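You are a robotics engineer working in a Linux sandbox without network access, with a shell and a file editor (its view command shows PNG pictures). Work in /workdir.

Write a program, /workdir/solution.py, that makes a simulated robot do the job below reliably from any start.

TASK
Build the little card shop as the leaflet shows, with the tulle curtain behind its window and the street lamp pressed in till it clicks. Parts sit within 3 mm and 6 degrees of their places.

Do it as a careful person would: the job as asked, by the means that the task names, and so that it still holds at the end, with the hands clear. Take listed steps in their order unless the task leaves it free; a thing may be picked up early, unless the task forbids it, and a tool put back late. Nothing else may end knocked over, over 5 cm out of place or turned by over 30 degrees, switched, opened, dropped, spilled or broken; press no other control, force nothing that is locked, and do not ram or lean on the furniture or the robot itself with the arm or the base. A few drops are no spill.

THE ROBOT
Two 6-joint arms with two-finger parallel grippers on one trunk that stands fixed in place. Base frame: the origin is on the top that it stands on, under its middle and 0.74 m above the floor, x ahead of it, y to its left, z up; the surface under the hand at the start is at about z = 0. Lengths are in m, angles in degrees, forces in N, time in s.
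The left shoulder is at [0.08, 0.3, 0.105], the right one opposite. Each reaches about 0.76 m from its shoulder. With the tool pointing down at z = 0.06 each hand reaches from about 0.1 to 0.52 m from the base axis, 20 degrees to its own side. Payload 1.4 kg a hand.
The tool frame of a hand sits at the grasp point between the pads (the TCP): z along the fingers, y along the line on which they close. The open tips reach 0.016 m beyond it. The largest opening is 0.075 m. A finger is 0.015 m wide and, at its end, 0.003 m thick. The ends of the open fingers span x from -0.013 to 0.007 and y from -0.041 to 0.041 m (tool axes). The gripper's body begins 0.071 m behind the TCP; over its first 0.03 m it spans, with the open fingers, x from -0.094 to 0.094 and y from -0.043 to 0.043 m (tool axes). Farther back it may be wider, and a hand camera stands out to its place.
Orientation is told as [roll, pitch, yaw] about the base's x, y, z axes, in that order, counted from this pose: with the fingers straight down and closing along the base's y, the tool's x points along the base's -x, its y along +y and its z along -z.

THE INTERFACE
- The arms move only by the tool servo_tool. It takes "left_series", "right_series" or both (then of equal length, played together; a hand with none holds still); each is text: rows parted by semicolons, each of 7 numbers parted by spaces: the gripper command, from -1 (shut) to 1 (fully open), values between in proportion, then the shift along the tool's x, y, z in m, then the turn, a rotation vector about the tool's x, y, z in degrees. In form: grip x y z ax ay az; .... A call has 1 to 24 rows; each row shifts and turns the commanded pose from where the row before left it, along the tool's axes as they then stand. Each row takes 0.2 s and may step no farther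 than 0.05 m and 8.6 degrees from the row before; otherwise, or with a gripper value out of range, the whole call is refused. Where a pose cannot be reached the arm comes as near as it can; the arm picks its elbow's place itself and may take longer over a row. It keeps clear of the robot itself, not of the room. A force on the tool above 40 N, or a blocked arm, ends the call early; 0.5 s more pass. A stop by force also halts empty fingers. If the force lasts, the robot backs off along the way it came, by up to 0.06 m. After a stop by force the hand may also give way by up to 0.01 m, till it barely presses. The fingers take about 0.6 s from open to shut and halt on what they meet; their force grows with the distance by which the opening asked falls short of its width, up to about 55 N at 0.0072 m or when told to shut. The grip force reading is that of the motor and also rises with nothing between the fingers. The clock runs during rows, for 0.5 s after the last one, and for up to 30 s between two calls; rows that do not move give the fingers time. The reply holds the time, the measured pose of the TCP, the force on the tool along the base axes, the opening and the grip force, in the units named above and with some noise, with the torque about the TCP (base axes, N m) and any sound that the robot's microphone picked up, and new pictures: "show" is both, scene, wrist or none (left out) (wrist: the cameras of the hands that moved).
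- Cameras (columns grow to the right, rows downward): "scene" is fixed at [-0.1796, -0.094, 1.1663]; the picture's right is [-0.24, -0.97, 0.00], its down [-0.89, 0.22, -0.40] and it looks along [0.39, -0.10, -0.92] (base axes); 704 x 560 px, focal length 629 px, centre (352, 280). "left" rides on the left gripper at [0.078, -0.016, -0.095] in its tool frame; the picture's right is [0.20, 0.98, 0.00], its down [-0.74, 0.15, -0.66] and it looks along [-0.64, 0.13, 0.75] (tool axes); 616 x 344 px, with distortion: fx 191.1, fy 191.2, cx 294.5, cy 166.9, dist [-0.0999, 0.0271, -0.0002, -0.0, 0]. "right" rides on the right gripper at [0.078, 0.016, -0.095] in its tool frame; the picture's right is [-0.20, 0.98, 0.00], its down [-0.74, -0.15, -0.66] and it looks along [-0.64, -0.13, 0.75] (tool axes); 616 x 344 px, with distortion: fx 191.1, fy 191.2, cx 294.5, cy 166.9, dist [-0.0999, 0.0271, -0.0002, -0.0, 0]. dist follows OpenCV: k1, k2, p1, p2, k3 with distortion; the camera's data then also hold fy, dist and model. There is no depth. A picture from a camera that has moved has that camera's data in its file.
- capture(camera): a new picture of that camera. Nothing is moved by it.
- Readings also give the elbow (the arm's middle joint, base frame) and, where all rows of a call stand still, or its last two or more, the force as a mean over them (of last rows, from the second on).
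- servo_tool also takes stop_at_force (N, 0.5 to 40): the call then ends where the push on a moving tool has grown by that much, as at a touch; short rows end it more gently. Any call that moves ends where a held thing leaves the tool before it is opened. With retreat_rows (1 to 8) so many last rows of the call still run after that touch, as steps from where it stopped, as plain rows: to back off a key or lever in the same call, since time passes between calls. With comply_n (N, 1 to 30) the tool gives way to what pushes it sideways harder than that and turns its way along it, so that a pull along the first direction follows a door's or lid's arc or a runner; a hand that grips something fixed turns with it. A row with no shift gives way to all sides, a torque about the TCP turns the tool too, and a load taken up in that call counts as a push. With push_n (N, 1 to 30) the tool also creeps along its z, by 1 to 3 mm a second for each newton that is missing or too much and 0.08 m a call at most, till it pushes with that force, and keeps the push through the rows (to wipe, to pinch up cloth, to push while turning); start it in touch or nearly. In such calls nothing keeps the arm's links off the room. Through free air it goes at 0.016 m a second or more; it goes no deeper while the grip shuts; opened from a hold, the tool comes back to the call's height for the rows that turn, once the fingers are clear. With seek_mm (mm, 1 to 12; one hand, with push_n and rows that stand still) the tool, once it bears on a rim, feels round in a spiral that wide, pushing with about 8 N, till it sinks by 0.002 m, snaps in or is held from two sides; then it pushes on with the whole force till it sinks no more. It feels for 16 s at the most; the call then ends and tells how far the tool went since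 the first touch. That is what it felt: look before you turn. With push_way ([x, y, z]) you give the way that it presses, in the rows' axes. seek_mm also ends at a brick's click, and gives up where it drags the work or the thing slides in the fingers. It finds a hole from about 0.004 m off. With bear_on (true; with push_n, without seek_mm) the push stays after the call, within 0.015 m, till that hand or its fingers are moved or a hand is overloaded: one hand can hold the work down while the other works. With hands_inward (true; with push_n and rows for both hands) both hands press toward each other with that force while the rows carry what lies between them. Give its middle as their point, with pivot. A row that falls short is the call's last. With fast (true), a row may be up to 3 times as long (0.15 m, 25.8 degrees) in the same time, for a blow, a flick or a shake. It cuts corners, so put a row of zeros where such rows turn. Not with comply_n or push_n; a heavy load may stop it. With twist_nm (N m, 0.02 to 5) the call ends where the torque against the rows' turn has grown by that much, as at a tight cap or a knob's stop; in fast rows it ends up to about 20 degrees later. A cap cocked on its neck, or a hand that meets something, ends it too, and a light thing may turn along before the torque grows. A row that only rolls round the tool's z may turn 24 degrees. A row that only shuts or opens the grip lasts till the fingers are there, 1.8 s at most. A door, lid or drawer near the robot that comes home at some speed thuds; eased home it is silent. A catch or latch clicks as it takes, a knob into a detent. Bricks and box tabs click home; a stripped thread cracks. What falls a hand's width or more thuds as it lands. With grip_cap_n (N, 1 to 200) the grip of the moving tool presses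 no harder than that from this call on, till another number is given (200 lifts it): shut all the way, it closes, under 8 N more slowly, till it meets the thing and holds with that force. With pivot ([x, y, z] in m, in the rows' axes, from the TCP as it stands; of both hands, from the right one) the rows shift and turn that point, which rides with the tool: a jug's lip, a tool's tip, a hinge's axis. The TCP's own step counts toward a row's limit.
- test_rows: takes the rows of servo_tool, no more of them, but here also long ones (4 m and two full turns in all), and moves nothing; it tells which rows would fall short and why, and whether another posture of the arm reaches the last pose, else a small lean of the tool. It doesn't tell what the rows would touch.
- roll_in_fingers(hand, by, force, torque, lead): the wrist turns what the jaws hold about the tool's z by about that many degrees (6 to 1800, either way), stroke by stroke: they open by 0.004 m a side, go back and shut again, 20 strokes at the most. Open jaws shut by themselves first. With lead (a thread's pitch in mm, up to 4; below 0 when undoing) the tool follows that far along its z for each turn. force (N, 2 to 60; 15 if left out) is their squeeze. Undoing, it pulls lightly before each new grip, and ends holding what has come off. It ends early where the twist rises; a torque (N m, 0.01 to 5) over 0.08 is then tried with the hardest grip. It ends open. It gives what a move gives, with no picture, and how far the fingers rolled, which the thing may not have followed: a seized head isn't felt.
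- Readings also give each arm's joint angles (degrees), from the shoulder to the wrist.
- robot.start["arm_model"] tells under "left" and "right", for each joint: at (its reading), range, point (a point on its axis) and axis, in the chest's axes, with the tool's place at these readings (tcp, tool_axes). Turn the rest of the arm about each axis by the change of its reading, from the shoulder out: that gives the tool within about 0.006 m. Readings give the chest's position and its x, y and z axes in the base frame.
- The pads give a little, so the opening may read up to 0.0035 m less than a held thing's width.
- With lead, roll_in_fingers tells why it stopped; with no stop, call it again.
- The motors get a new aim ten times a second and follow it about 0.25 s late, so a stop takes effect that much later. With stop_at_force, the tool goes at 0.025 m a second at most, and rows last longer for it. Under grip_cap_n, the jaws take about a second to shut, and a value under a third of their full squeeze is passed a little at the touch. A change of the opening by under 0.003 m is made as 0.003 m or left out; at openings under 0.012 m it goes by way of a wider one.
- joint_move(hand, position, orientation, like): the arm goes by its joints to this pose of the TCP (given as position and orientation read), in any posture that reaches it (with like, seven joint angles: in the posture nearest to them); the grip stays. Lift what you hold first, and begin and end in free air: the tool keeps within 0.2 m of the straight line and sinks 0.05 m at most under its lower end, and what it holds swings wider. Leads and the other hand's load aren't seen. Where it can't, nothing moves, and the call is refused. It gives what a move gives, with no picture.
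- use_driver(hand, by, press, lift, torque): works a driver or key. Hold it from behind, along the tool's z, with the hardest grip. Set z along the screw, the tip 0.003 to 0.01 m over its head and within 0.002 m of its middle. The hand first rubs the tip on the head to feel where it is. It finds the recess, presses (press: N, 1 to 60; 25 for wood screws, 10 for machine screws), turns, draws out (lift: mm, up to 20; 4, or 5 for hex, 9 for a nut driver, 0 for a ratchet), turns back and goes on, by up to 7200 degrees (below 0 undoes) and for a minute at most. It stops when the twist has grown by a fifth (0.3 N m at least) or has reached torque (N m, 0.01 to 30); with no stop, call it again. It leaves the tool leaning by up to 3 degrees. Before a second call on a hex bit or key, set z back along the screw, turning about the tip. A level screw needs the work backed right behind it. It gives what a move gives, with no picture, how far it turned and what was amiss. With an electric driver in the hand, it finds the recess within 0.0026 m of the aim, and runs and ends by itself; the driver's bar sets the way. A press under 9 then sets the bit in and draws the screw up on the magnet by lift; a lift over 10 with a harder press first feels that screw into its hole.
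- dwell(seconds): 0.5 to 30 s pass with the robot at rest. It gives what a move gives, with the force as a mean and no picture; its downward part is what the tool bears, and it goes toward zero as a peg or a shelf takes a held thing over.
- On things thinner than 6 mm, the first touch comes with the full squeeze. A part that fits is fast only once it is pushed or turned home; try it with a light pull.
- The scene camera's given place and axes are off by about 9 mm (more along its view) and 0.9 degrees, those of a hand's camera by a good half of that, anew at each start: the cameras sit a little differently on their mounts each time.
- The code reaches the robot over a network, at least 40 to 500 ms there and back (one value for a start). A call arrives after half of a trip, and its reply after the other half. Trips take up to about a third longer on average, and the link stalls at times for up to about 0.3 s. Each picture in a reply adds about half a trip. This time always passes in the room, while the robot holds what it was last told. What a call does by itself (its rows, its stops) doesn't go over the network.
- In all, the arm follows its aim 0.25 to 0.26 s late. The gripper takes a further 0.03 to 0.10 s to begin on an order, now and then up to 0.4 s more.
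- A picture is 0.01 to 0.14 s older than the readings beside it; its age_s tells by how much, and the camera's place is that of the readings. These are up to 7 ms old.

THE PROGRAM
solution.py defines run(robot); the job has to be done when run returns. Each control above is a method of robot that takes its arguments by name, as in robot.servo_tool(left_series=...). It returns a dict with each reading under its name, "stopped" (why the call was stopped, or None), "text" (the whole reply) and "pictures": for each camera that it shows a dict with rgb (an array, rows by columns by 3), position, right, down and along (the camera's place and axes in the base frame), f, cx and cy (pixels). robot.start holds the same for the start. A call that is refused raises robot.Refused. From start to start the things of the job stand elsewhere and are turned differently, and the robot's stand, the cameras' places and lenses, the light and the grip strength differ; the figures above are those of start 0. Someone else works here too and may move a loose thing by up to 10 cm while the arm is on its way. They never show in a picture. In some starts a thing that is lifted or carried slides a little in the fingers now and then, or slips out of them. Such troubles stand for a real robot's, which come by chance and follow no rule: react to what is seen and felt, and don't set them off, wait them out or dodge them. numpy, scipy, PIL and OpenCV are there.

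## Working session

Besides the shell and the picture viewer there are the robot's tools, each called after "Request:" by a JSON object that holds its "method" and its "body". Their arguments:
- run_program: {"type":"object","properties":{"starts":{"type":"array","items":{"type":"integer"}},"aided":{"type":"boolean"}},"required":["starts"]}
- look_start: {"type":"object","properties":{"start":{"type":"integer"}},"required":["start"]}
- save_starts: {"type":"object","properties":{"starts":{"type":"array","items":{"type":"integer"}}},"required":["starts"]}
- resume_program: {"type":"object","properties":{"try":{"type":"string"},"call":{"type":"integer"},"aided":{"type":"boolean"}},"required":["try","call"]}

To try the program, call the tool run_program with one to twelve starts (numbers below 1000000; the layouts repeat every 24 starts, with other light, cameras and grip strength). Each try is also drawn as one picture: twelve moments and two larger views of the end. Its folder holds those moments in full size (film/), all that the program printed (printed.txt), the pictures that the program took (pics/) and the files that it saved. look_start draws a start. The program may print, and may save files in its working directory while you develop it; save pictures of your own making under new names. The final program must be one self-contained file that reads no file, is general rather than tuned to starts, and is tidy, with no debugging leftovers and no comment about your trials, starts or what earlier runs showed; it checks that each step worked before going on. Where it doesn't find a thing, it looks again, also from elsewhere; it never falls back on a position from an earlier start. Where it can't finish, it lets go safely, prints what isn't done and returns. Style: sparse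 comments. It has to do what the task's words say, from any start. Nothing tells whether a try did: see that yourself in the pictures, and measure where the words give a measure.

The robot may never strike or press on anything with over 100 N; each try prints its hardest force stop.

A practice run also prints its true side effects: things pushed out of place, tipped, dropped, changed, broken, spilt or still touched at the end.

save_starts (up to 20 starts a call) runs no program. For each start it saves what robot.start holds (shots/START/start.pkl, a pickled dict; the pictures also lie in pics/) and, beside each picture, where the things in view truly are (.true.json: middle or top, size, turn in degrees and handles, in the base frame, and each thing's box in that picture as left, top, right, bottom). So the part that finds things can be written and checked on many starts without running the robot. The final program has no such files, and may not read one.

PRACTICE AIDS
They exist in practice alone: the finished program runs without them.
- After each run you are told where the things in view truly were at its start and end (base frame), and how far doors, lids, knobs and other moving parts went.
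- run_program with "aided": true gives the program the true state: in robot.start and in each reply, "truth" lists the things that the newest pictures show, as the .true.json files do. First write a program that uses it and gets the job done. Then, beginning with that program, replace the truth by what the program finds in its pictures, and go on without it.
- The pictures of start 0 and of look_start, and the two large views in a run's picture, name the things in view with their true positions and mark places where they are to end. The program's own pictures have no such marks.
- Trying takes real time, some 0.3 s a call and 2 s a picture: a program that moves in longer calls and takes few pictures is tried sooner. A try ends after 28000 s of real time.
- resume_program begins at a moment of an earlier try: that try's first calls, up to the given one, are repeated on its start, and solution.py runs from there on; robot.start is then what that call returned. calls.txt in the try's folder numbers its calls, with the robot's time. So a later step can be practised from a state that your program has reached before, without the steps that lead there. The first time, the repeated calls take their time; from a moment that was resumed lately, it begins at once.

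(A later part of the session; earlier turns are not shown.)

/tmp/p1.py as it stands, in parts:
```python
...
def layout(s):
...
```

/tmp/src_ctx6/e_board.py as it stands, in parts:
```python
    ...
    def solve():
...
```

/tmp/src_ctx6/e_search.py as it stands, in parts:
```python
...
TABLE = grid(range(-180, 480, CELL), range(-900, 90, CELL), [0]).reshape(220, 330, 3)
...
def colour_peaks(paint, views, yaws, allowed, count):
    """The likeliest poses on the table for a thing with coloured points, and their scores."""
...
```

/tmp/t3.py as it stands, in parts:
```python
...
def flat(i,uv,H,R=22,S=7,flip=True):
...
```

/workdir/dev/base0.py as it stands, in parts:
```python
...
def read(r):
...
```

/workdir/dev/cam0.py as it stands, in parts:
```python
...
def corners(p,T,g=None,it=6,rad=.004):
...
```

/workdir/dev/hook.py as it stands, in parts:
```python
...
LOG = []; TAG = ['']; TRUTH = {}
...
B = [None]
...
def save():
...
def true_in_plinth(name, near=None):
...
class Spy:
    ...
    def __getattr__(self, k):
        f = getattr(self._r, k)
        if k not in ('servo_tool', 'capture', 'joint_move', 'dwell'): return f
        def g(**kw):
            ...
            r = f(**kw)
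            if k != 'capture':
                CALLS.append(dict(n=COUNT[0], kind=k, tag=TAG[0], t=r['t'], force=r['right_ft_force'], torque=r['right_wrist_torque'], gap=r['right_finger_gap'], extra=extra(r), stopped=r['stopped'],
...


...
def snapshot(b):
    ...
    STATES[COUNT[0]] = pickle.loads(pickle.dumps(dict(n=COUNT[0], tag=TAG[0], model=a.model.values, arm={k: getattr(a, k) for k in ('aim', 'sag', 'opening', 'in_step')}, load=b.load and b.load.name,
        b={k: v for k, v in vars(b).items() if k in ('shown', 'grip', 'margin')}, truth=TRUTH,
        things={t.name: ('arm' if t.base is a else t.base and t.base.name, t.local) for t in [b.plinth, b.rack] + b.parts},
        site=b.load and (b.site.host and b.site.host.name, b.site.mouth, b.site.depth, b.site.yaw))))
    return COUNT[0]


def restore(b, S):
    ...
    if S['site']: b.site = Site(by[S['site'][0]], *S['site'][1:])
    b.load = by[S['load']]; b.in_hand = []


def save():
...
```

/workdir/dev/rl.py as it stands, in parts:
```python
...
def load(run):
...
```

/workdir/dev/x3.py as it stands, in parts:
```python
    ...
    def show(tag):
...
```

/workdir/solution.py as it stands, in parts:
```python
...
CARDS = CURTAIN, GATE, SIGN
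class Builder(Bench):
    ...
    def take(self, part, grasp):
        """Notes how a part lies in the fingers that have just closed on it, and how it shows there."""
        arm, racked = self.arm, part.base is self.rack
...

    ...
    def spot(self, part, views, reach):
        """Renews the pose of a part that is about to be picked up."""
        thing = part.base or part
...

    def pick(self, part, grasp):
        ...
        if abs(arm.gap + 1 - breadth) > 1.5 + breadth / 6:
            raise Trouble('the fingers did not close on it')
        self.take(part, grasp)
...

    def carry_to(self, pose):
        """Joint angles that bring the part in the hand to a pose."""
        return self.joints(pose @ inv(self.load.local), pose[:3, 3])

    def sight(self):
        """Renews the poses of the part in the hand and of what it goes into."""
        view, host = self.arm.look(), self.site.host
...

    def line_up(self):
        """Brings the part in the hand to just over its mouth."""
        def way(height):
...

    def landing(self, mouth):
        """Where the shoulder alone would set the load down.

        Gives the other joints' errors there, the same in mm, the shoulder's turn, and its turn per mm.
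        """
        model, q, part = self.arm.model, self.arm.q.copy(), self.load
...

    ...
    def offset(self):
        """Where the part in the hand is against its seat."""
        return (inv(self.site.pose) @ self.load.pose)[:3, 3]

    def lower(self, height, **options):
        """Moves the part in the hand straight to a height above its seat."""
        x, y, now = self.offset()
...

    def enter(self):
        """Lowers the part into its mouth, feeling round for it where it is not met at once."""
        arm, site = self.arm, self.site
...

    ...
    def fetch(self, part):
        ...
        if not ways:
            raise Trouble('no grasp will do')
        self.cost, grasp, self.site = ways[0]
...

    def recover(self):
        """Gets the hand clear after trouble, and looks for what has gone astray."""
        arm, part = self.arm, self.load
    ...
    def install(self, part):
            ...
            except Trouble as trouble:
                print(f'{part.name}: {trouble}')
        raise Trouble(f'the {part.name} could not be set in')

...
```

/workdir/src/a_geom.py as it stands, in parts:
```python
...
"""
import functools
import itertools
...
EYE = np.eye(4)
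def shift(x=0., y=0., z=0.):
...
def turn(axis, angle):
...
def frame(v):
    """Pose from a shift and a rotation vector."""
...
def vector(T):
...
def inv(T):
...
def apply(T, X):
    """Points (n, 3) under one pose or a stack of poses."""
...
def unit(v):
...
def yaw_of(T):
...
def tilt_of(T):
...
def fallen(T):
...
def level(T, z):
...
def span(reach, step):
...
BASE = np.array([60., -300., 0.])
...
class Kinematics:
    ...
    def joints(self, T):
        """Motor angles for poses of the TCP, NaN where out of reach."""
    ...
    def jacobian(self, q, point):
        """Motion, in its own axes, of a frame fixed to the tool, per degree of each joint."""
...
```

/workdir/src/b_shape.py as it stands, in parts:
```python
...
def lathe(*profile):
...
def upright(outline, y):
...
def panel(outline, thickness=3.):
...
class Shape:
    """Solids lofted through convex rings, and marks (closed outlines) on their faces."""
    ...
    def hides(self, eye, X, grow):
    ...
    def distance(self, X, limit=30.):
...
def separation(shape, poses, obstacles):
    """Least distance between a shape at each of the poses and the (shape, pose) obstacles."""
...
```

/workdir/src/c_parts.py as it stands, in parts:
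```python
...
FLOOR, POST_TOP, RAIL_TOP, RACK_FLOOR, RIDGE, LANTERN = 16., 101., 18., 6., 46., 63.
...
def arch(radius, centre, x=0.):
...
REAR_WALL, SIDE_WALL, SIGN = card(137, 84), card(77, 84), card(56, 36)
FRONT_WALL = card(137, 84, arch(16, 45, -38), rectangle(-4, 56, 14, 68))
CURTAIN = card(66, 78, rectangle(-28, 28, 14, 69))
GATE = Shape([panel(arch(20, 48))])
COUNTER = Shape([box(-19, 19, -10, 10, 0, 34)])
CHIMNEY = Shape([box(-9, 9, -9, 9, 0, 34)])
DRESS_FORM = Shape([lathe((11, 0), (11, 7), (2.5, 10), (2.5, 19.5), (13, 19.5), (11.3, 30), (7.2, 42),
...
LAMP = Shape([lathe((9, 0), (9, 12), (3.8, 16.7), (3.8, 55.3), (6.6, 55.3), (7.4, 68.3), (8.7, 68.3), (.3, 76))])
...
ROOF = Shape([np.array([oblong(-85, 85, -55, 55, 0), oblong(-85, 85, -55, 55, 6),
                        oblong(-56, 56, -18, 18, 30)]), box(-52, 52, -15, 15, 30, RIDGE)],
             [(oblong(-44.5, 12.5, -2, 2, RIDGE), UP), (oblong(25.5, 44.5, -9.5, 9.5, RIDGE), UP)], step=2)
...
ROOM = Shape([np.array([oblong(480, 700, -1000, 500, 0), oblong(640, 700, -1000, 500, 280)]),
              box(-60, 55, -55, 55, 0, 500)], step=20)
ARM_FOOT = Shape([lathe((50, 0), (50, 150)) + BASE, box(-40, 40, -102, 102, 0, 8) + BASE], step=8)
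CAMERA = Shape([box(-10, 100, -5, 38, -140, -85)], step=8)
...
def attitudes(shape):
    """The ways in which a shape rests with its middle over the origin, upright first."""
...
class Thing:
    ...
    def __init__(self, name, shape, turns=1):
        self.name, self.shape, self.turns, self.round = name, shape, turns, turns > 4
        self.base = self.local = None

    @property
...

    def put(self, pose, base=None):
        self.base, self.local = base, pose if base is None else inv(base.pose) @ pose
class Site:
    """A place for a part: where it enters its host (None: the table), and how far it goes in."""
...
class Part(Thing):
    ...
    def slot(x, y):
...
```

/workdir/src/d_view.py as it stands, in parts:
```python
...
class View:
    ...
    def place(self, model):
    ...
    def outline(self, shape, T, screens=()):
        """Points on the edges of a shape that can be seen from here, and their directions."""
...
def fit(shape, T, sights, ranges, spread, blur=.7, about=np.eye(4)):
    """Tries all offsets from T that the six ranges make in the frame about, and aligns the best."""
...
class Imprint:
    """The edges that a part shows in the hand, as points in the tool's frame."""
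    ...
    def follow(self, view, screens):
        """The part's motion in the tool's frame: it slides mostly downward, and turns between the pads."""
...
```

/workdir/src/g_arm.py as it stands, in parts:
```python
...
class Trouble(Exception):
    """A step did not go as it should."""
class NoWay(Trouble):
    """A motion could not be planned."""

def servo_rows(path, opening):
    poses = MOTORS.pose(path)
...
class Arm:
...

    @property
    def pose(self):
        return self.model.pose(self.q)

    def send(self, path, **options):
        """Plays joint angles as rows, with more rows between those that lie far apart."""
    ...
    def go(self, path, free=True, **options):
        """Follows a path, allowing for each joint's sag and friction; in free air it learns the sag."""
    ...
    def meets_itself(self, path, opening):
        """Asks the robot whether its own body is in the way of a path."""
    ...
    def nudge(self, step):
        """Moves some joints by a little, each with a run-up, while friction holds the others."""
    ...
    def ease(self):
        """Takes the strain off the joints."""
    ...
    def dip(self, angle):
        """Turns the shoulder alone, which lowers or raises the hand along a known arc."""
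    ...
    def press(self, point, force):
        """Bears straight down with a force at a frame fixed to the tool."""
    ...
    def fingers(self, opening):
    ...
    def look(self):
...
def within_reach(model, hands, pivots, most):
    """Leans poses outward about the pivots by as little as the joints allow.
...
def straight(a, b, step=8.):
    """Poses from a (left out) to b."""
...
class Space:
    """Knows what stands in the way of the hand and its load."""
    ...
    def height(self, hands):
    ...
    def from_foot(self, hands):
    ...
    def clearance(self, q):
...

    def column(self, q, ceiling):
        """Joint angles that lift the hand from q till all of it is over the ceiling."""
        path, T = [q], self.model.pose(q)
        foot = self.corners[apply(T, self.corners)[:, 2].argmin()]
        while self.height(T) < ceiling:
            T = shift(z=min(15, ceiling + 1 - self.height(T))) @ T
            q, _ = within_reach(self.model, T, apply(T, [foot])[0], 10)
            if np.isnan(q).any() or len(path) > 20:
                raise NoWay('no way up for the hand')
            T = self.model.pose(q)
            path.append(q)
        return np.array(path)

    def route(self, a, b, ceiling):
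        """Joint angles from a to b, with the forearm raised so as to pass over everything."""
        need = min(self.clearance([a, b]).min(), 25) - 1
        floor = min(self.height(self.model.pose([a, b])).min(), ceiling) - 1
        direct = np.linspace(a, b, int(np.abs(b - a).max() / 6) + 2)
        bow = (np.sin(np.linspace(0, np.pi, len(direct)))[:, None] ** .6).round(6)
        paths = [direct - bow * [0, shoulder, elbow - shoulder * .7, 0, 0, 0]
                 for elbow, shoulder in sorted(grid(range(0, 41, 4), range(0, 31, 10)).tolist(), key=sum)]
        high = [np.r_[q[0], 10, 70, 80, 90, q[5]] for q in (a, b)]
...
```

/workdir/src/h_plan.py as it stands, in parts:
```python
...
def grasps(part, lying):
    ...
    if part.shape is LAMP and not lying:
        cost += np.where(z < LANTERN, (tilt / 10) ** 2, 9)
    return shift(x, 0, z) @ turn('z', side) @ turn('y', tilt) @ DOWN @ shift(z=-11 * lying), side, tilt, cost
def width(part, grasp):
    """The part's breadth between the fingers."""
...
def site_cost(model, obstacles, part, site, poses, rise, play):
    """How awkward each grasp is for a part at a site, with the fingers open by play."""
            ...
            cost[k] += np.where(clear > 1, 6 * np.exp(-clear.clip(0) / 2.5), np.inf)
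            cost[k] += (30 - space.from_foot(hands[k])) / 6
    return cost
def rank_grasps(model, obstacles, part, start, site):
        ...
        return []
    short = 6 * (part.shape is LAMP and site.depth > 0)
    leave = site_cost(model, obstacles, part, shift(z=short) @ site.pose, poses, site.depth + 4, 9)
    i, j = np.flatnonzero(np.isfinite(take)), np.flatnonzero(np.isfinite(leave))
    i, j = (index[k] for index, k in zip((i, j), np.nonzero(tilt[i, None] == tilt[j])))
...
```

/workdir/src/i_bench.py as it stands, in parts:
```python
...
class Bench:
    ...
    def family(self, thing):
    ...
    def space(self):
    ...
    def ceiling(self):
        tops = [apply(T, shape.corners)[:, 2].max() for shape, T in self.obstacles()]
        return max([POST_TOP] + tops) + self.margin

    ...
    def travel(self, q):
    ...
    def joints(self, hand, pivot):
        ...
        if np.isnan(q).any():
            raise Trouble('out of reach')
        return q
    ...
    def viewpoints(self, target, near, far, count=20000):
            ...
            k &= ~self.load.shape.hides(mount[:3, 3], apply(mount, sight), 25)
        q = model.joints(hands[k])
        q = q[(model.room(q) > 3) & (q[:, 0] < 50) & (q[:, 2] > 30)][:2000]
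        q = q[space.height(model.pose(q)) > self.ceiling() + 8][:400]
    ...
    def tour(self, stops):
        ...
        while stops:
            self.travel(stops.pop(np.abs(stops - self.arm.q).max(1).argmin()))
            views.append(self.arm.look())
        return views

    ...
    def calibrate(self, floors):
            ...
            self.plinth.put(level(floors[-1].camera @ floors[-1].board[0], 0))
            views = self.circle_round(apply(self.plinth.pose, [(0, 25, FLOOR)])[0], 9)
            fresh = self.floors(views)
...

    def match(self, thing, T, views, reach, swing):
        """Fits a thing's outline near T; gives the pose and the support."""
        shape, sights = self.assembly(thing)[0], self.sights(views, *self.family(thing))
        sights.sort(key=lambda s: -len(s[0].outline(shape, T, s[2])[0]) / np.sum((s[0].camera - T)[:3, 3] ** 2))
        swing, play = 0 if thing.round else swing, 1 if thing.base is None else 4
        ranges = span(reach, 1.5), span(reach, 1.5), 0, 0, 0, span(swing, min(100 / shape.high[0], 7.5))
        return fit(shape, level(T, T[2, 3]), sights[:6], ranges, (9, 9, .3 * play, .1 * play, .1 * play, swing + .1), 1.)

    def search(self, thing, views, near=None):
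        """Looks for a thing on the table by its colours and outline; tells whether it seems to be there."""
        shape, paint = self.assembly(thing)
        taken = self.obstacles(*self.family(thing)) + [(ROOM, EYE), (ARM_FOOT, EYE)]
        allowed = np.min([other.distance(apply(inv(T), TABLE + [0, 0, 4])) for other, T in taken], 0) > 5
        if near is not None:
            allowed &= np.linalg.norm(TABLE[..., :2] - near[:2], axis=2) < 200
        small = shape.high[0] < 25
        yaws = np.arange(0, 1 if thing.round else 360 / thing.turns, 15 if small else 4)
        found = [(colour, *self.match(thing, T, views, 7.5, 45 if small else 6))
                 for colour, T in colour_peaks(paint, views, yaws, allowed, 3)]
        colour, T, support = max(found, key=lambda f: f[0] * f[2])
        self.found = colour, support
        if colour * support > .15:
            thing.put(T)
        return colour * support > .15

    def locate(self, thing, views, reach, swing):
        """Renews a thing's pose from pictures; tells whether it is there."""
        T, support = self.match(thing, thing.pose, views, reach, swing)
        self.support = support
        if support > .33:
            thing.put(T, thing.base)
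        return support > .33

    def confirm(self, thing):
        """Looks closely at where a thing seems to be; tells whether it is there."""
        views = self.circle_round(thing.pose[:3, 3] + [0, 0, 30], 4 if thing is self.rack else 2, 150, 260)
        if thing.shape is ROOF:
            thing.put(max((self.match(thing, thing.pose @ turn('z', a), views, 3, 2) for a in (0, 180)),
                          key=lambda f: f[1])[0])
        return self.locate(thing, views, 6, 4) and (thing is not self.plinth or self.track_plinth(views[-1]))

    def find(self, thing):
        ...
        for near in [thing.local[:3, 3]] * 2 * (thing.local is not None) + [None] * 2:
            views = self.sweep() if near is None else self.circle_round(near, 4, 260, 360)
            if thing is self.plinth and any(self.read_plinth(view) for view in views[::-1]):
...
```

```bash
cd /workdir && python - <<'E'
def sub(p, old, new):
    s=open(p).read(); assert s.count(old)==1, (p, old[:60], s.count(old)); open(p,'w').write(s.replace(old,new))
def between(p, a, b, new):
    s=open(p).read(); i=s.index(a); j=s.index(b, i) if b else len(s); open(p,'w').write(s[:i]+new+s[j:])
sub('src/c_parts.py',"lathe((50, 0), (50, 150))","lathe((42, 0), (42, 150))")
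sub('src/c_parts.py',"        self.base = self.local = None\n","        self.base, self.local, self.dropped = None, None, False\n")
sub('src/c_parts.py',"    def put(self, pose, base=None):","""    @property
    def middle(self):
        return apply(self.pose, [(self.shape.low + self.shape.high) / 2])[0]

    def put(self, pose, base=None):""")
sub('src/h_plan.py',"(30 - space.from_foot(hands[k])) / 6","(30 - space.from_foot(hands[k])) / 4")
sub('src/h_plan.py',"[:60]","[:200]")
between('src/g_arm.py','    def column(','    def route(','''    def column(self, q, ceiling):
        """Joint angles that lift the hand from q till all of it is over the ceiling.

        Close to the arm's foot the way also leads outward, where there is room for that.
        """
        path, T = [q], self.model.pose(q)
        foot = self.corners[apply(T, self.corners)[:, 2].argmin()]
        while self.height(T) < ceiling:
            outward = unit((T[:3, 3] - BASE) * [1, 1, 0])
            ways = shift(*np.outer(outward, [0, 12])) @ shift(z=min(15, ceiling + 1 - self.height(T))) @ T
            (q, slanted), _ = within_reach(self.model, ways, apply(ways, [foot])[:, 0], 10)
            near = self.from_foot(T[None])[0]
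            if near < 30 and np.isfinite(slanted).all() and self.clearance(slanted)[0] > min(near, 4):
                q = slanted
            if np.isnan(q).any() or len(path) > 20:
                raise NoWay('no way up for the hand')
            T = self.model.pose(q)
            path.append(q)
        return np.array(path)

''')
p='src/i_bench.py'
sub(p,"        return max([POST_TOP] + tops) + self.margin","        return max([POST_TOP] + tops) + self.margin + 6 * bool(self.load)")
sub(p,"raise Trouble('out of reach')","raise NoWay('out of reach')")
sub(p,"""        q = model.joints(hands[k])
""","""        for shape, T in self.obstacles():
            spot = apply(inv(T), [target])
            if shape.distance(spot)[0] > 1:
                k[k] = ~shape.hides(spot[0], apply(inv(T), cameras[k, :3, 3]), 0)
        q = model.joints(hands[k])
""")
sub(p,"""            self.travel(stops.pop(np.abs(stops - self.arm.q).max(1).argmin()))
            views.append(self.arm.look())
""","""            with contextlib.suppress(NoWay):
                self.travel(stops.pop(np.abs(stops - self.arm.q).max(1).argmin()))
            views.append(self.arm.look())
""")
sub('src/a_geom.py',"import functools","import contextlib\nimport functools")
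between(p,'    def match(','    def locate(','''    def match(self, thing, T, views, reach, swing):
        """Fits a thing's outline near T; gives the pose and the support."""
        shape, sights = self.assembly(thing)[0], self.sights(views, *self.family(thing))
        sights.sort(key=lambda s: -len(s[0].outline(shape, T, s[2])[0]) / np.sum((s[0].camera - T)[:3, 3] ** 2))
        middle = apply(T, [(thing.shape.low + thing.shape.high) / 2])[0]
        radius = np.abs(apply(T, shape.corners) - middle)[:, :2].max()
        swing = 0 if thing.round and not fallen(T) else swing
        ranges = span(reach, 1.5), span(reach, 1.5), 0, 0, 0, span(swing, min(100 / radius, 7.5))
        if thing.dropped:
            return fit(shape, T, sights[:6], ranges, (9, 9, 1.5, 3, 3, swing + .1), 1., inv(T) @ shift(*middle))
        play = 1 if thing.base is None else 4
        return fit(shape, level(T, T[2, 3]), sights[:6], ranges, (9, 9, .3 * play, .1 * play, .1 * play, swing + .1), 1.)

    def room_on_table(self, z, limit, *others):
        """For each cell of the table, how far the nearest thing is at a height."""
        taken = self.obstacles(*others) + [(ROOM, EYE), (ARM_FOOT, EYE)]
        return np.min([shape.distance(apply(inv(T), TABLE + [0, 0, z]), limit) for shape, T in taken], 0)

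    def search(self, thing, views, near=None):
        """Looks for a thing by its colours and outline; tells whether it seems to be there.

        A dropped thing may lie in any way, on the table or on something flat.
        """
        (shape, paint), family, found = self.assembly(thing), self.family(thing), [(0, None, 0)]
        small = shape.high[0] < 25
        for floor in (0, RACK_FLOOR, FLOOR) if thing.dropped else (0,):
            allowed = self.room_on_table(floor + 4, 10, *family) > 3
            if floor:
                allowed &= self.room_on_table(floor - 2, 10, *family) < 0
            if near is not None:
                allowed &= np.linalg.norm(TABLE[..., :2] - near[:2], axis=2) < 200
            for A in attitudes(thing.shape)[:None if thing.dropped else 1] if paint and allowed.any() else ():
                A, circuit = shift(z=floor) @ A, 360 if fallen(A) else 1 if thing.round else 360 / thing.turns
                peaks = colour_peaks([(apply(A, [point])[0], colour) for point, colour in paint], views,
                                     np.arange(0, circuit, 15 if small else 4), allowed, 3)
                found += [(colour, *self.match(thing, T @ A, views, 7.5, 45 if small else 6))
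                          for colour, T in peaks if colour > .2]
        colour, T, support = max(found, key=lambda f: f[0] * f[2])
        self.found = colour, support
        if colour * support > .15:
            thing.put(T)
        return colour * support > .15

''')
sub(p,"self.circle_round(thing.pose[:3, 3] + [0, 0, 30], 4 if thing is self.rack else 2, 150, 260)","self.circle_round(thing.middle + [0, 0, 12], 4 if thing is self.rack or thing.dropped else 2, 150, 260)")
sub(p,"self.circle_round(near, 4, 260, 360)","self.circle_round(near + [0, 0, 20], 4, 260, 360)")
sub(p,"apply(self.plinth.pose, [(0, 25, FLOOR)])[0], 9)","apply(self.plinth.pose, [(0, 25, FLOOR)])[0], 9)")
open(p,'a').write('''
    def track(self, host, view):
        """Renews the pose of what a part goes into."""
        if not (self.track_plinth(view) if host is self.plinth else host is None or self.locate(host, [view], 1.5, 0)):
            raise Astray(host.base or host)

    def examine(self, part):
        """Looks at a part that has been set in; gives its pose as seen, or None if it does not show there."""
        lean, views = 12 * (part.shape in CARDS), []
        top = apply(part.pose, [(0, 0, part.shape.high[2] + 2)])[0]
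        if np.linalg.norm((self.arm.pose[:3, 3] - top)[:2]) < 60:
            views.append(self.arm.look())
        for count in (2 if lean or not views else 0, 4):
            views += self.circle_round(top, count, 150, 240) if count else []
            if count == 4 and not self.confirm(self.plinth):
                raise Astray(self.plinth)
            T, support = fit(part.shape, part.pose, self.sights(views, part),
                             (span(1.5, 1.5), span(1.5, 1.5), 0, span(lean, 1), 0, 0),
                             (1, 1, .5, lean / 2 + .7, .7, 1), 1., shift(z=4))
            self.seen = support, vector(inv(part.pose) @ T)
            if support > .43 and tilt_of(T) < 4.5:
                break
        return T if support > .38 else None
''')
sub('src/g_arm.py','def servo_rows(','''class Astray(Trouble):
    def __init__(self, thing):
        super().__init__(f'the {thing.name} is not where it was')
        self.thing = thing


def servo_rows(''')
E
cat > src/j_build.py <<'E'


# ---------------------------------------------------------------- picking up and setting in

# Offsets along and across the fingers at which a mouth is felt for; the third finds its rim.
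FEEL = [(0, 0), (0, 0), (0, 4.5), (0, 0), (1.6, 0), (-1.6, 0), (0, 1.4), (0, -1.4), (3.2, 0), (-3.2, 0),
        (1.6, 1.4), (-1.6, -1.4), (-1.6, 1.4), (1.6, -1.4), (4.8, 0), (-4.8, 0)]


class Handler(Bench):
    """Moves one part at a time; site is where the part in the hand is to go."""

    def take(self, part, grasp):
        """Notes how a part lies in the fingers that have just closed on it, and how it shows there."""
        arm = self.arm
        off = vector(inv(arm.pose) @ part.pose @ grasp)
        self.load, self.grip, part.seated, part.dropped = part, arm.gap, False, False
        part.base, part.local = arm, frame(off * [1, 0, 1, 0, 1, 0]) @ inv(grasp)
        view, lean = arm.look(), 1 if part.round else .15
        screens = self.screens(view, part)
        shown, _ = fit(part.shape, part.local, [(view, view.hand, screens)],
                       (span(3, .5), span(1, .5), 0, 0, 0, 0), (2, .6, .15, lean + .3, lean, .3), about=grasp)
        self.imprint = Imprint(view, part.shape, shown, screens)
        self.shown = shown
        if not part.slot:
            part.local = shown

    def check_load(self, view):
        self.load.local = self.imprint.follow(view, self.obstacles()) @ self.load.local

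    def spot(self, part, views, reach):
        """Renews the pose of a part that is about to be picked up."""
        thing = part.base or part
        if not self.locate(thing, views, reach if thing is part else 1.5, reach if thing is part else 0):
            raise Astray(thing)

    def approach(self, part, grasp):
        """Joint angles down to where the fingertips are just over a part."""
        hand = part.pose @ grasp
        rise = apply(part.pose, part.shape.corners)[:, 2].max() + 11 - apply(hand, [(0, 0, 15)])[0, 2]
        return self.way_down(hand @ shift(z=rise / hand[2, 2]), hand[:3, 3])

    def pick(self, part, grasp):
        arm, breadth = self.arm, width(part, grasp)
        arm.opening = breadth + 20
        self.travel(self.approach(part, grasp)[0])
        views = [arm.look()]
        self.spot(part, views, 9)
        arm.go(self.approach(part, grasp))
        views.append(arm.look())
        self.spot(part, views, 4.5)
        hand = part.pose @ grasp
        arm.go(arm.model.joints(straight(arm.pose, arm.model.pose(self.joints(hand, hand[:3, 3])))), stop_at_force=15)
        arm.ease()
        arm.fingers(0)
        if abs(arm.gap + 1 - breadth) > 1.5 + breadth / 6:
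            raise Trouble('the fingers did not close on it')
        self.take(part, grasp)
        arm.go([self.joints(T, T[:3, 3]) for T in straight(arm.pose, shift(z=16) @ arm.pose, 4)])
        self.rise()
        self.check_load(arm.look())

    def carry_to(self, pose):
        """Joint angles that bring the part in the hand to a pose."""
        return self.joints(pose @ inv(self.load.local), pose[:3, 3])

    def sight(self):
        """Renews the poses of the part in the hand and of what it goes into."""
        view = self.arm.look()
        self.check_load(view)
        if self.load.shape is not ROOF:
            self.track(self.site.host, view)

    def line_up(self):
        """Brings the part in the hand to just over its mouth."""
        def way(height):
            over = shift(z=self.site.depth + height) @ self.site.pose
            return self.way_down(over @ inv(self.load.local), over[:3, 3])
        self.travel(way(18)[0])
        self.sight()
        self.arm.go(way(10))
        self.sight()

    def landing(self, mouth):
        """Where the shoulder alone would set the load down.

        Gives the other joints' errors there, the same in mm, the shoulder's turn, and its turn per mm.
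        """
        model, q, part = self.arm.model, self.arm.q.copy(), self.load
        J = model.jacobian(q, part.local)
        for _ in range(3):
            miss = vector(inv(mouth) @ model.pose(q) @ part.local)
            q[1] -= miss[2] / J[2, 1]
        used = [0, 1, 3] if part.round else [0, 1, 3, 5]
        rows = [0, 1, 2, 5][:len(used)]
        error = np.zeros(6)
        error[used] = np.linalg.solve(J[rows][:, used], miss[rows])
        error[1] = 0
        lever = np.hypot(J[0], J[1]) + np.abs(np.radians(J[5])) * part.shape.high[0]
        return error, np.abs(error) * lever, q[1] - self.arm.q[1], -1 / J[2, 1]

    def take_aim(self, mouth):
        for within in np.linspace(.3, .6, 8):
            error, size, *_ = self.landing(mouth)
            if size.max() < within:
                break
            self.arm.nudge(-error * (size >= within))

    def offset(self):
        """Where the part in the hand is against its seat."""
        return (self.load.pose - self.site.pose)[:3, 3]

    def lower(self, height, **options):
        """Moves the part in the hand straight to a height above its seat."""
        x, y, now = self.offset()
        heights = np.linspace(now, height, int(abs(now - height) / 5) + 3)[1:]
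        self.arm.go([self.carry_to(shift(x, y, h) @ self.site.pose) for h in heights], free=False, **options)

    def try_mouth(self, x, y, look):
        """Lets the part down at an offset from its mouth; gives how far it went in."""
        arm, site = self.arm, self.site
        arm.ease()
        mouth = site.pose @ shift(x, y, site.depth)
        arm.go(self.carry_to(mouth) - [0, 4 * self.landing(mouth)[3], 0, 0, 0, 0], free=look)
        arm.ease()
        if look:
            self.sight()
            mouth = site.pose @ shift(x, y, site.depth)
        self.take_aim(mouth)
        *_, drop, per_mm = self.landing(mouth)
        arm.dip(drop + 4 * per_mm)
        self.lower(site.depth - 10)
        return site.depth - self.offset()[2]

    def enter(self):
        """Lowers the part into its mouth, feeling round for it where it is not met at once."""
        part, site = self.load, self.site
        enough = 4.3 if part.shape in (ROOF, LAMP) else 5.2 if site.depth < 10 else 6.3
        across = np.degrees(np.arctan2(-part.local[1, 0], part.local[1, 1]))
        for n, (x, y, _) in enumerate(apply(turn('z', across), np.c_[FEEL, np.zeros(len(FEEL))])):
            sunk = self.try_mouth(x, y, n % 3 == 0)
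            if sunk > enough:
                return
            self.lower(site.depth + (14 if n < 2 else 4) + max(-sunk, 0))
            if n == 2 and sunk < -.5:
                part.local = part.local @ shift(z=sunk - 1.5)
                view = self.arm.look()
                self.imprint = Imprint(view, part.shape, part.local, self.screens(view, part))
        raise Astray(site.host.base or site.host)

    def wedge(self):
        """Twists a card in its loose slot till both its ends bear, so that it stays upright."""
        T = self.load.pose
        goal = T @ turn('z', math.copysign(6, self.arm.q[5]) - yaw_of(inv(self.site.pose) @ T))
        self.arm.go([self.carry_to(U) for U in straight(T, goal, 2)], free=False)

    def click_in(self):
        """Presses the lamp home; a lamp held by its foot is first taken anew by its lantern."""
        arm, lamp = self.arm, self.load
        held_at = inv(lamp.local)[2, 3]
        if held_at < LANTERN - 20:
            arm.ease()
            arm.ease()
            arm.fingers(self.grip + 11)
            lamp.local = lamp.local @ shift(z=held_at - LANTERN)
            self.lower(2)
            arm.ease()
            arm.fingers(0)
            self.grip, view = arm.gap, arm.look()
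            self.imprint = Imprint(view, lamp.shape, lamp.local, self.screens(view, lamp))
        for force in (8, 14, 20, 26, 32, 38):
            if not arm.clicked and arm.gap > 10 and np.linalg.norm(self.offset()) < 10:
                arm.press(lamp.local, force)
        if not arm.clicked:
            raise Trouble('it did not click')

    def release(self):
        part, site = self.load, self.site
        self.arm.ease()
        self.arm.ease()
        self.arm.fingers(self.grip + 11)
        self.load, part.base, part.local = None, site.host, site.local
        part.seated, part.dropped = site.mouth == part.home.mouth, bool(fallen(site.local))

    def set_in(self):
        part, site, arm = self.load, self.site, self.arm
        self.line_up()
        arm.clicked = False
        if site.depth:
            self.enter()
        if not 0 < site.depth < 10:
            self.lower(-3, stop_at_force=18)
        if part.shape is LAMP and site.depth:
            self.click_in()
        elif site.depth:
            arm.press(part.local, 6)
        if part.shape in CARDS and site.host is not self.rack:
            self.wedge()
        self.release()
        self.rise()
E
cat > src/k_job.py <<'E'


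# ---------------------------------------------------------------- the whole job

class Builder(Handler):
    """Decides on each move, checks that it worked, and puts right what did not."""

    def choose(self, part, start, site):
        """The best (cost, grasp, site) for carrying a part from start to a site, or None."""
        model, obstacles, refused = self.arm.model, self.obstacles(part), {}

        def barred(pose, grasp, play):
            hand, opening = pose @ grasp, width(part, grasp) + play
            if np.linalg.norm(hand[:2, 3] - BASE[:2]) > 200:
                return False
            key = hand.round(1).tobytes()
            if key not in refused:
                try:
                    path = Space(model, obstacles, opening).column(self.joints(hand, hand[:3, 3]), self.ceiling())
                    refused[key] = self.arm.meets_itself(path[::-1], opening)
                except NoWay:
                    refused[key] = True
            return refused[key]
        for cost, grasp, turned in rank_grasps(model, obstacles, part, start, site):
            if not (any(np.allclose(start @ grasp, hand, atol=.15 + 6 * (EYE[3] > 0)) for hand in self.failed)
                    or barred(start, grasp, 20) or barred(turned.pose, grasp, 11)):
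                return cost, grasp, turned

    def stations(self, part):
        """Places at which a part can be set down for a new grasp."""
        if part.slot:
            x, y, z = part.slot.mouth
            return [Site(self.rack, (x + side, y, z), part.slot.depth) for side in (0, 25, -25, 45, -45)
                    if abs(x + side) < 50]
        reach = np.linalg.norm(TABLE[..., :2] - BASE[:2], axis=2)
        score = self.room_on_table(3, part.shape.high[0] + 90, part) - np.abs(reach - 320) / 5
        score[(TABLE[..., 1] < -720) | (TABLE[..., 1] > -100) | (TABLE[..., 0] < 80)] = -999
        spot = TABLE.reshape(-1, 3)[score.argmax()]
        across = turn('z', np.angle(complex(*(spot - BASE)[:2]), deg=True) + 90)
        upright, *lying = attitudes(part.shape)
        poses = [turn('z', yaw) for yaw in np.arange(0, 1 if part.round else 360 / part.turns, 45)]
        poses += [turn('z', yaw) @ A for A in lying if tilt_of(A) < 135 for yaw in (0, 180, 90, 270)]
        return [Site(None, tuple(spot), 0, across @ A) for A in poses]

    def plan(self, part):
        """The grasp and the site for a part's next move: to its home or, where that is awkward, to a station."""
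        lying = fallen(part.pose)
        ways = [] if lying else [self.choose(part, part.pose, part.home)]
        for station in self.stations(part) if lying or not ways[0] or ways[0][0] > 8 else ():
            if fallen(station.pose) and (any(ways) or not lying):
                break
            way = self.choose(part, part.pose, station)
            onward = way and ((20,) if fallen(station.pose) else self.choose(part, station.pose, part.home))
            if onward:
                ways.append((way[0] + onward[0] + 3, *way[1:]))
        if not any(ways):
            raise NoWay('no grasp will do')
        self.cost = min(way[0] for way in ways if way)
        return min(filter(None, ways), key=lambda way: way[0])[1:]

    def fetch(self, part):
        grasp, self.site = self.plan(part)
        if part.shape is ROOF and self.site.host:
            over = shift(z=30) @ self.site.pose
            self.travel(self.way_down(over @ grasp, over[:3, 3])[0])
            self.track(self.plinth, self.arm.look())
        try:
            self.pick(part, grasp)
        except Trouble as trouble:
            if not self.load and not isinstance(trouble, Astray):
                self.failed.append(part.pose @ grasp)
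            raise

    def inspect(self, part):
        """Tells whether a part stands upright in its place; if not, notes how it stands."""
        seen = part.pose if part.shape is LAMP else self.examine(part)
        if seen is None:
            self.lose(part)
            raise Astray(part)
        if tilt_of(seen) > 6:
            part.put(seen, part.base)
            part.seated = False
        return part.seated

    def lose(self, part):
        part.put(level(part.pose, 0))
        part.seated, part.dropped = False, True
        self.missing.append(part)

    def recover(self):
        """Gets the hand clear after trouble, and looks for what has gone astray."""
        arm, part = self.arm, self.load
        arm.ease()
        if part and arm.gap < self.grip / 2:
            self.load = None
            self.lose(part)
        if not self.load and arm.opening == 0:
            arm.fingers(arm.gap + 11)
        self.rise()
        while self.missing:
            self.find(self.missing[-1])
            self.missing = [thing for thing in self.missing if thing is not self.missing[-1]]

    def install(self, part):
        """Works at a part till it is seen to stand in its place."""
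        troubles, upset, self.failed, self.missing = 0, False, [], []
        for _ in range(30):
            try:
                if upset:
                    self.recover()
                    upset = False
                if self.load:
                    self.set_in()
                elif not part.seated:
                    self.fetch(part)
                elif self.inspect(part):
                    return
            except Trouble as trouble:
                print(f'{part.name}: {trouble}')
                troubles, upset = troubles + 1, True
                if isinstance(trouble, Astray):
                    self.missing.append(trouble.thing)
                if troubles > 5:
                    break
        raise Trouble(f'the {part.name} could not be set in')

    def build(self):
        self.survey()
        for part in self.parts:
            if part.shape in (FRONT_WALL, ROOF):
                for card in self.parts:
                    if card.seated and card.shape in CARDS:
                        self.install(card)
            self.install(part)
E
python - <<'E'
s=open('/workdir/src/c_parts.py').read()
s=s.replace("GATE = Shape([panel(arch(20, 48))])\n","GATE = Shape([panel(arch(20, 48))])\nCARDS = CURTAIN, GATE, SIGN\n");open('/workdir/src/c_parts.py','w').write(s)
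E
cat > dev/x6.py <<'E'

import builtins
def print(*a): builtins.print(*a, file=OUT, flush=True)

def wrap_print(name, show, cls=Builder, before=False):
    f = getattr(cls, name)
    def g(self, *a, **k):
        if before: show(self, *a)
        r = f(self, *a, **k)
        if not before: show(self, *a)
        return r
    setattr(cls, name, g)
def rel(b): return vector(inv(b.site.pose) @ b.load.pose)
def F(b): return b.arm.reply['right_ft_force']
def truth_of(b, part):
    if not TRUTH or 'shop plinth' not in TRUTH: return ''
    want = inv(b.plinth.pose) @ part.pose; t = true_in_plinth(part.name, want)
    return 'TRUE %s tilt %s' % (t[0] - vector(want)[[0, 1, 2, 5]], t[1]) if len(t) else ''
def show_load(b, v):
    d = getattr(b.imprint, 'dbg', None); b.imprint.dbg = None
    if d and d[1] > d[0] + .04: print('   load', len(LOG) - 1, '%.2f %.2f' % d[:2], d[2], 'SLID' if d[1] >= d[0] + .1 else '')
wrap_print('lower', lambda b, h: print('   lower %.0f' % h, rel(b), 'F', F(b)))
wrap_print('wedge', lambda b: print('   wedge', rel(b), 'F', F(b)))
wrap_print('check_load', show_load)
wrap_print('track_plinth', lambda b, v: print('   plinth', vector(b.plinth.pose)[[0, 1, 2, 5]], np.array(v.dbg).round(2)))
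wrap_print('locate', lambda b, t, *a: print('   locate', t.name, len(LOG) - 1, '%.2f' % b.support, vector(t.pose)[[0, 1, 2, 5]]))
wrap_print('search', lambda b, t, *a: print('   search', t.name, '%.2f %.2f' % b.found, '' if t.local is None else 'tilt %.0f' % tilt_of(t.pose)))
wrap_print('press', lambda a, p, f: print('   press', f, rel(B[0]), 'F', F(B[0])), Arm)
wrap_print('pick', lambda b, p, g: print('==', p.name, 'cost %.1f' % b.cost, 'tilt %.0f' % np.degrees(np.arcsin(g[2, 0])), g[:3, 3], 'to', np.round(b.site.mouth), 'pic', len(LOG), 'call', COUNT[0]), before=True)
wrap_print('pick', lambda b, p, g: print('   gap %.1f force %.0f' % (b.arm.gap, b.arm.reply['right_grip_force']), 'call', snapshot(b)))
wrap_print('take', lambda b, p, g: print('   take', vector(b.shown @ g), vector(p.local @ g)))
wrap_print('enter', lambda b: snapshot(b))
wrap_print('examine', lambda b, p: print(' examine', p.name, '%.2f' % b.seen[0], b.seen[1].round(1), truth_of(b, p)))
wrap_print('click_in', lambda b: (b.arm.look(), print(' clicked', truth_of(b, b.load))))
wrap_print('install', lambda b, p: (TAG.__setitem__(0, p.name), setattr(b, 'failed', []), snapshot(b)), before=True)
wrap_print('survey', lambda b: TAG.__setitem__(0, 'survey'), before=True)


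def run(robot):
    global OUT; OUT = open('dev.txt', 'w')
    robot = Spy(robot); b = B[0] = Builder(robot); arm = b.arm; out = []
    try:
        if RESUME:
            restore(b, RESUME); b.survey = lambda: None; done = [p for p in b.parts if p.seated]; inst = b.install
            b.install = lambda p: done.remove(p) if p in done else None if done else inst(p)
        b.build(); print('DONE', arm.reply['t'])
    except (Trouble, robot.Refused) as e:
        print('TROUBLE', e); arm.look()
    except Exception:
        import traceback; print('CRASH', traceback.format_exc())
    finally:
        save(); OUT.close()
E
python - <<'E'
p='/workdir/dev/hook.py';s=open(p).read()
s=s.replace("('shown', 'grip', 'margin')}","('shown', 'grip', 'margin')}, imprint=vars(b.imprint) if b.load else None, flags={t.name: (t.seated, t.dropped) for t in b.parts}")
s=s.replace("b.site.depth, b.site.yaw)","b.site.depth, b.site.attitude)")
s=s.replace("    b.load = by[S['load']]; b.in_hand = []","    b.load = by[S['load']]\n    for n, f in S['flags'].items(): by[n].seated, by[n].dropped = f\n    if b.load: b.imprint = Imprint.__new__(Imprint); vars(b.imprint).update(S['imprint'])")
s=s.replace("if k not in ('servo_tool', 'capture', 'joint_move', 'dwell'): return f","if k not in ('servo_tool', 'capture', 'joint_move', 'dwell', 'test_rows'): return f").replace("if k != 'capture':","if k not in ('capture', 'test_rows'):")
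open(p,'w').write(s)
E
./mk.sh dev/hook.py dev/x6.py; python /tmp/p1.py | cut -c1-150
```

```text
1908 solution.py
0 plinth [ 283. -460.   77.]   97>-102  -68>  62 lamp:1.8/-0/21 5s
1 plinth [ 328. -378.   -7.]  104> -12  -62> 164 lwal:3.8/-10/70 rwal:4.6/5/70 lamp:1.9/-0/21 4s
2 plinth [ 256. -348.  -97.]  111>  70  -56> -84 dress:- fron:5.8/-0/58 lamp:1.8/-0/21 sign:4.7/-0/34 4s
3 plinth [ 200. -493.  176.]   87> 125  -78> -39 lamp:1.9/-0/21 roof:4.3/-50/47 4s
4 plinth [ 337. -335.  175.]  118>-177  -50>   2 lwal:4.7/-10/70 lamp:1.8/-0/21 4s
5 plinth [ 273. -293.  -85.]  121>  74  -49> -81 fron:4.2/-0/58 lamp:1.8/-0/21 sign:4.2/-0/34 5s
6 plinth [ 285. -320.  -90.]  117>  73  -52> -83 fron:3.9/-0/58 lamp:1.8/-0/21 sign:3.9/-0/34 4s
7 plinth [ 277. -409.  -91.]  100>  53  -66>-107 lamp:2.0/-0/21 5s
8 plinth [ 331. -431.   -6.]  104> -20  -62> 153 rwal:3.5/-25/70 lamp:1.8/-0/21 4s
9 plinth [ 214. -430.   85.]   93>-111  -72>  50 rwal:6.7/-5/70 lamp:1.8/-0/21 4s
10 plinth [ 335. -303.  -83.]  121>  72  -48> -88 lamp:1.8/-0/21 sign:3.6/5/34 4s
11 plinth [ 132. -477. -176.]  108>  97  -58> -56 lpot:7.4/15/27 rpot:7.8/10/27 lamp:1.8/-0/21 4s
12 plinth [ 334. -369.   99.]  110>-103  -56>  61 lamp:1.8/-0/21 4s
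13 plinth [ 293. -381.  180.]  114> 163  -52> -12 gate:3.9/-25/60 lamp:1.8/-0/21 4s
14 plinth [ 300. -352.   84.]  127> -86  -43>  75 lamp:1.8/-0/21 chimn:- 4s
15 plinth [ 282. -385.    8.]  103> -28  -63> 141 coun:9.3/-20/36 lamp:1.8/-0/21 4s
16 plinth [ 332. -299.  -14.]  124>   8  -46>-168 coun:6.5/-5/36 fron:XXXX lamp:1.8/-0/21 4s
17 plinth [ 279. -433.  -88.]  101>  47  -65>-116 lamp:1.8/-0/21 5s
18 plinth [ 285. -320.  -90.]  120>  73  -49> -83 coun:3.9/5/36 fron:3.9/-0/58 lamp:1.8/-0/21 sign:3.9/-0/34 4s
19 plinth [ 258. -393.  -95.]  103>  58  -63> -99 fron:5.4/-0/58 lamp:2.0/-0/21 5s
20 plinth [ 258. -311.   70.]  119> -65  -50>  94 fron:3.9/-0/58 lamp:1.8/-0/21 sign:6.0/-15/31 4s
21 plinth [ 324. -297.  -29.]  119>  22  -50>-150 fron:XXXX lamp:1.8/-0/21 4s
22 plinth [ 349. -503.  -67.]   89>  26  -76>-147 lpot:4.1/-40/27 lamp:6.4/10/21 3s
23 plinth [ 155. -528. -172.]   84>  96  -78> -63 lamp:13.0/-35/63 4s
```

```bash
cd /workdir && cat > dev/ed.py <<'E'
def sub(p, old, new):
    p='/workdir/'+p;s=open(p).read(); assert s.count(old)==1, (p, old[:60], s.count(old)); open(p,'w').write(s.replace(old,new))
def between(p, a, b, new):
    p='/workdir/'+p;s=open(p).read(); i=s.index(a); j=s.index(b, i) if b else len(s); open(p,'w').write(s[:i]+new+s[j:])
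E
cd dev && python - <<'E'
from ed import *
sub('src/h_plan.py',"cost += np.where(z < LANTERN, (tilt / 10) ** 2, 9)","cost += (z < LANTERN) * (tilt / 10) ** 2")
sub('src/h_plan.py',"""    short = 6 * (part.shape is LAMP and site.depth > 0)
    leave = site_cost(model, obstacles, part, shift(z=short) @ site.pose, poses, site.depth + 4, 9)
""","""    if part.shape is LAMP and site.depth:
        # Held by its lantern it swings; held by its foot it goes in only part of the way.
        leave = site_cost(model, obstacles, part, shift(z=6) @ site.pose, poses, 6, 11) + 9 * (poses[:, 2, 3] == LANTERN)
    else:
        leave = site_cost(model, obstacles, part, site.pose, poses, site.depth + 4, 11)
""")
sub('src/k_job.py',"""            return [Site(self.rack, (x + side, y, z), part.slot.depth) for side in (0, 25, -25, 45, -45)
                    if abs(x + side) < 50]
""","""            sites = [Site(self.rack, (along, y, z), part.slot.depth) for along in x + span(45, 15) if abs(along) < 50]
            return [site for site in sites if separation(part.shape, site.pose[None], self.obstacles(part, self.rack))[0] > 8]
""")
E
cd .. && ./mk.sh dev/hook.py dev/x6.py && cat > /tmp/p2.py <<'E'
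import sys;sys.path.insert(0,'/tmp')
from p1 import *
class R:
    start=pickle.load(open('/workdir/shots/0/start.pkl','rb'))
    def test_rows(self,**k): return {'text':'ok'}
for s in map(int,sys.argv[1:]):
    b=Builder(R());b.plinth,b.rack,b.parts=layout(s);b.margin=14;b.failed=[]
    if s==2: b.parts[1].put(shift(118,-274,0))
    out=[];t0=time.time()
    for p in b.parts:
        for k in range(3):
            try: g,site=b.plan(p)
            except Trouble as e: out.append(p.name+' XXX');break
            if k or site.mouth!=p.home.mouth or b.cost>5: out.append('%s %.1f t%.0f %s>%s'%(p.name,b.cost,np.degrees(np.arcsin(g[2,0])),g[[0,2],3],np.round(site.mouth)))
            p.base,p.local=site.host,site.local
            if site.mouth==p.home.mouth: break
    print(s,' | '.join(out),'%.0fs'%(time.time()-t0),flush=True)
E
python /tmp/p2.py 2 15 16 21 23 9 11
```

```text
1911 solution.py
2 dress form 10.7 t20 [ 0. 54.]>[26. 14. 16.] | front wall 5.8 t-0 [-17.  58.]>[  0. -22. 101.] 5s
15 counter 4.7 t-20 [ 7. 36.]>[ 180. -594.    0.] | counter 0.3 t-0 [ 0. 36.]>[-34.  34.  16.] 6s
16 counter 6.5 t-5 [ 0. 36.]>[-34.  34.  16.] | front wall 10.4 t-5 [-17.  76.]>[45. 56. 18.] | front wall 7.3 t-5 [20. 80.]>[  0. -22. 101.] 6s
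21 front wall 8.9 t-5 [-17.  76.]>[45. 56. 18.] | front wall 5.7 t-5 [ 0. 80.]>[  0. -22. 101.] 6s
23 lamp 8.6 t-35 [ 0. 63.]>[ 348. -456.    0.] | lamp 1.8 t-0 [ 0. 21.]>[-80. -60.  16.] 6s
9 right wall 6.7 t-5 [ 0. 70.]>[ 72.  20. 101.] 4s
11 left pot 7.6 t15 [ 0. 27.]>[  6. -58.  16.] | right pot 8.9 t30 [ 0. 27.]>[ 46. -58.  16.] 5s
```

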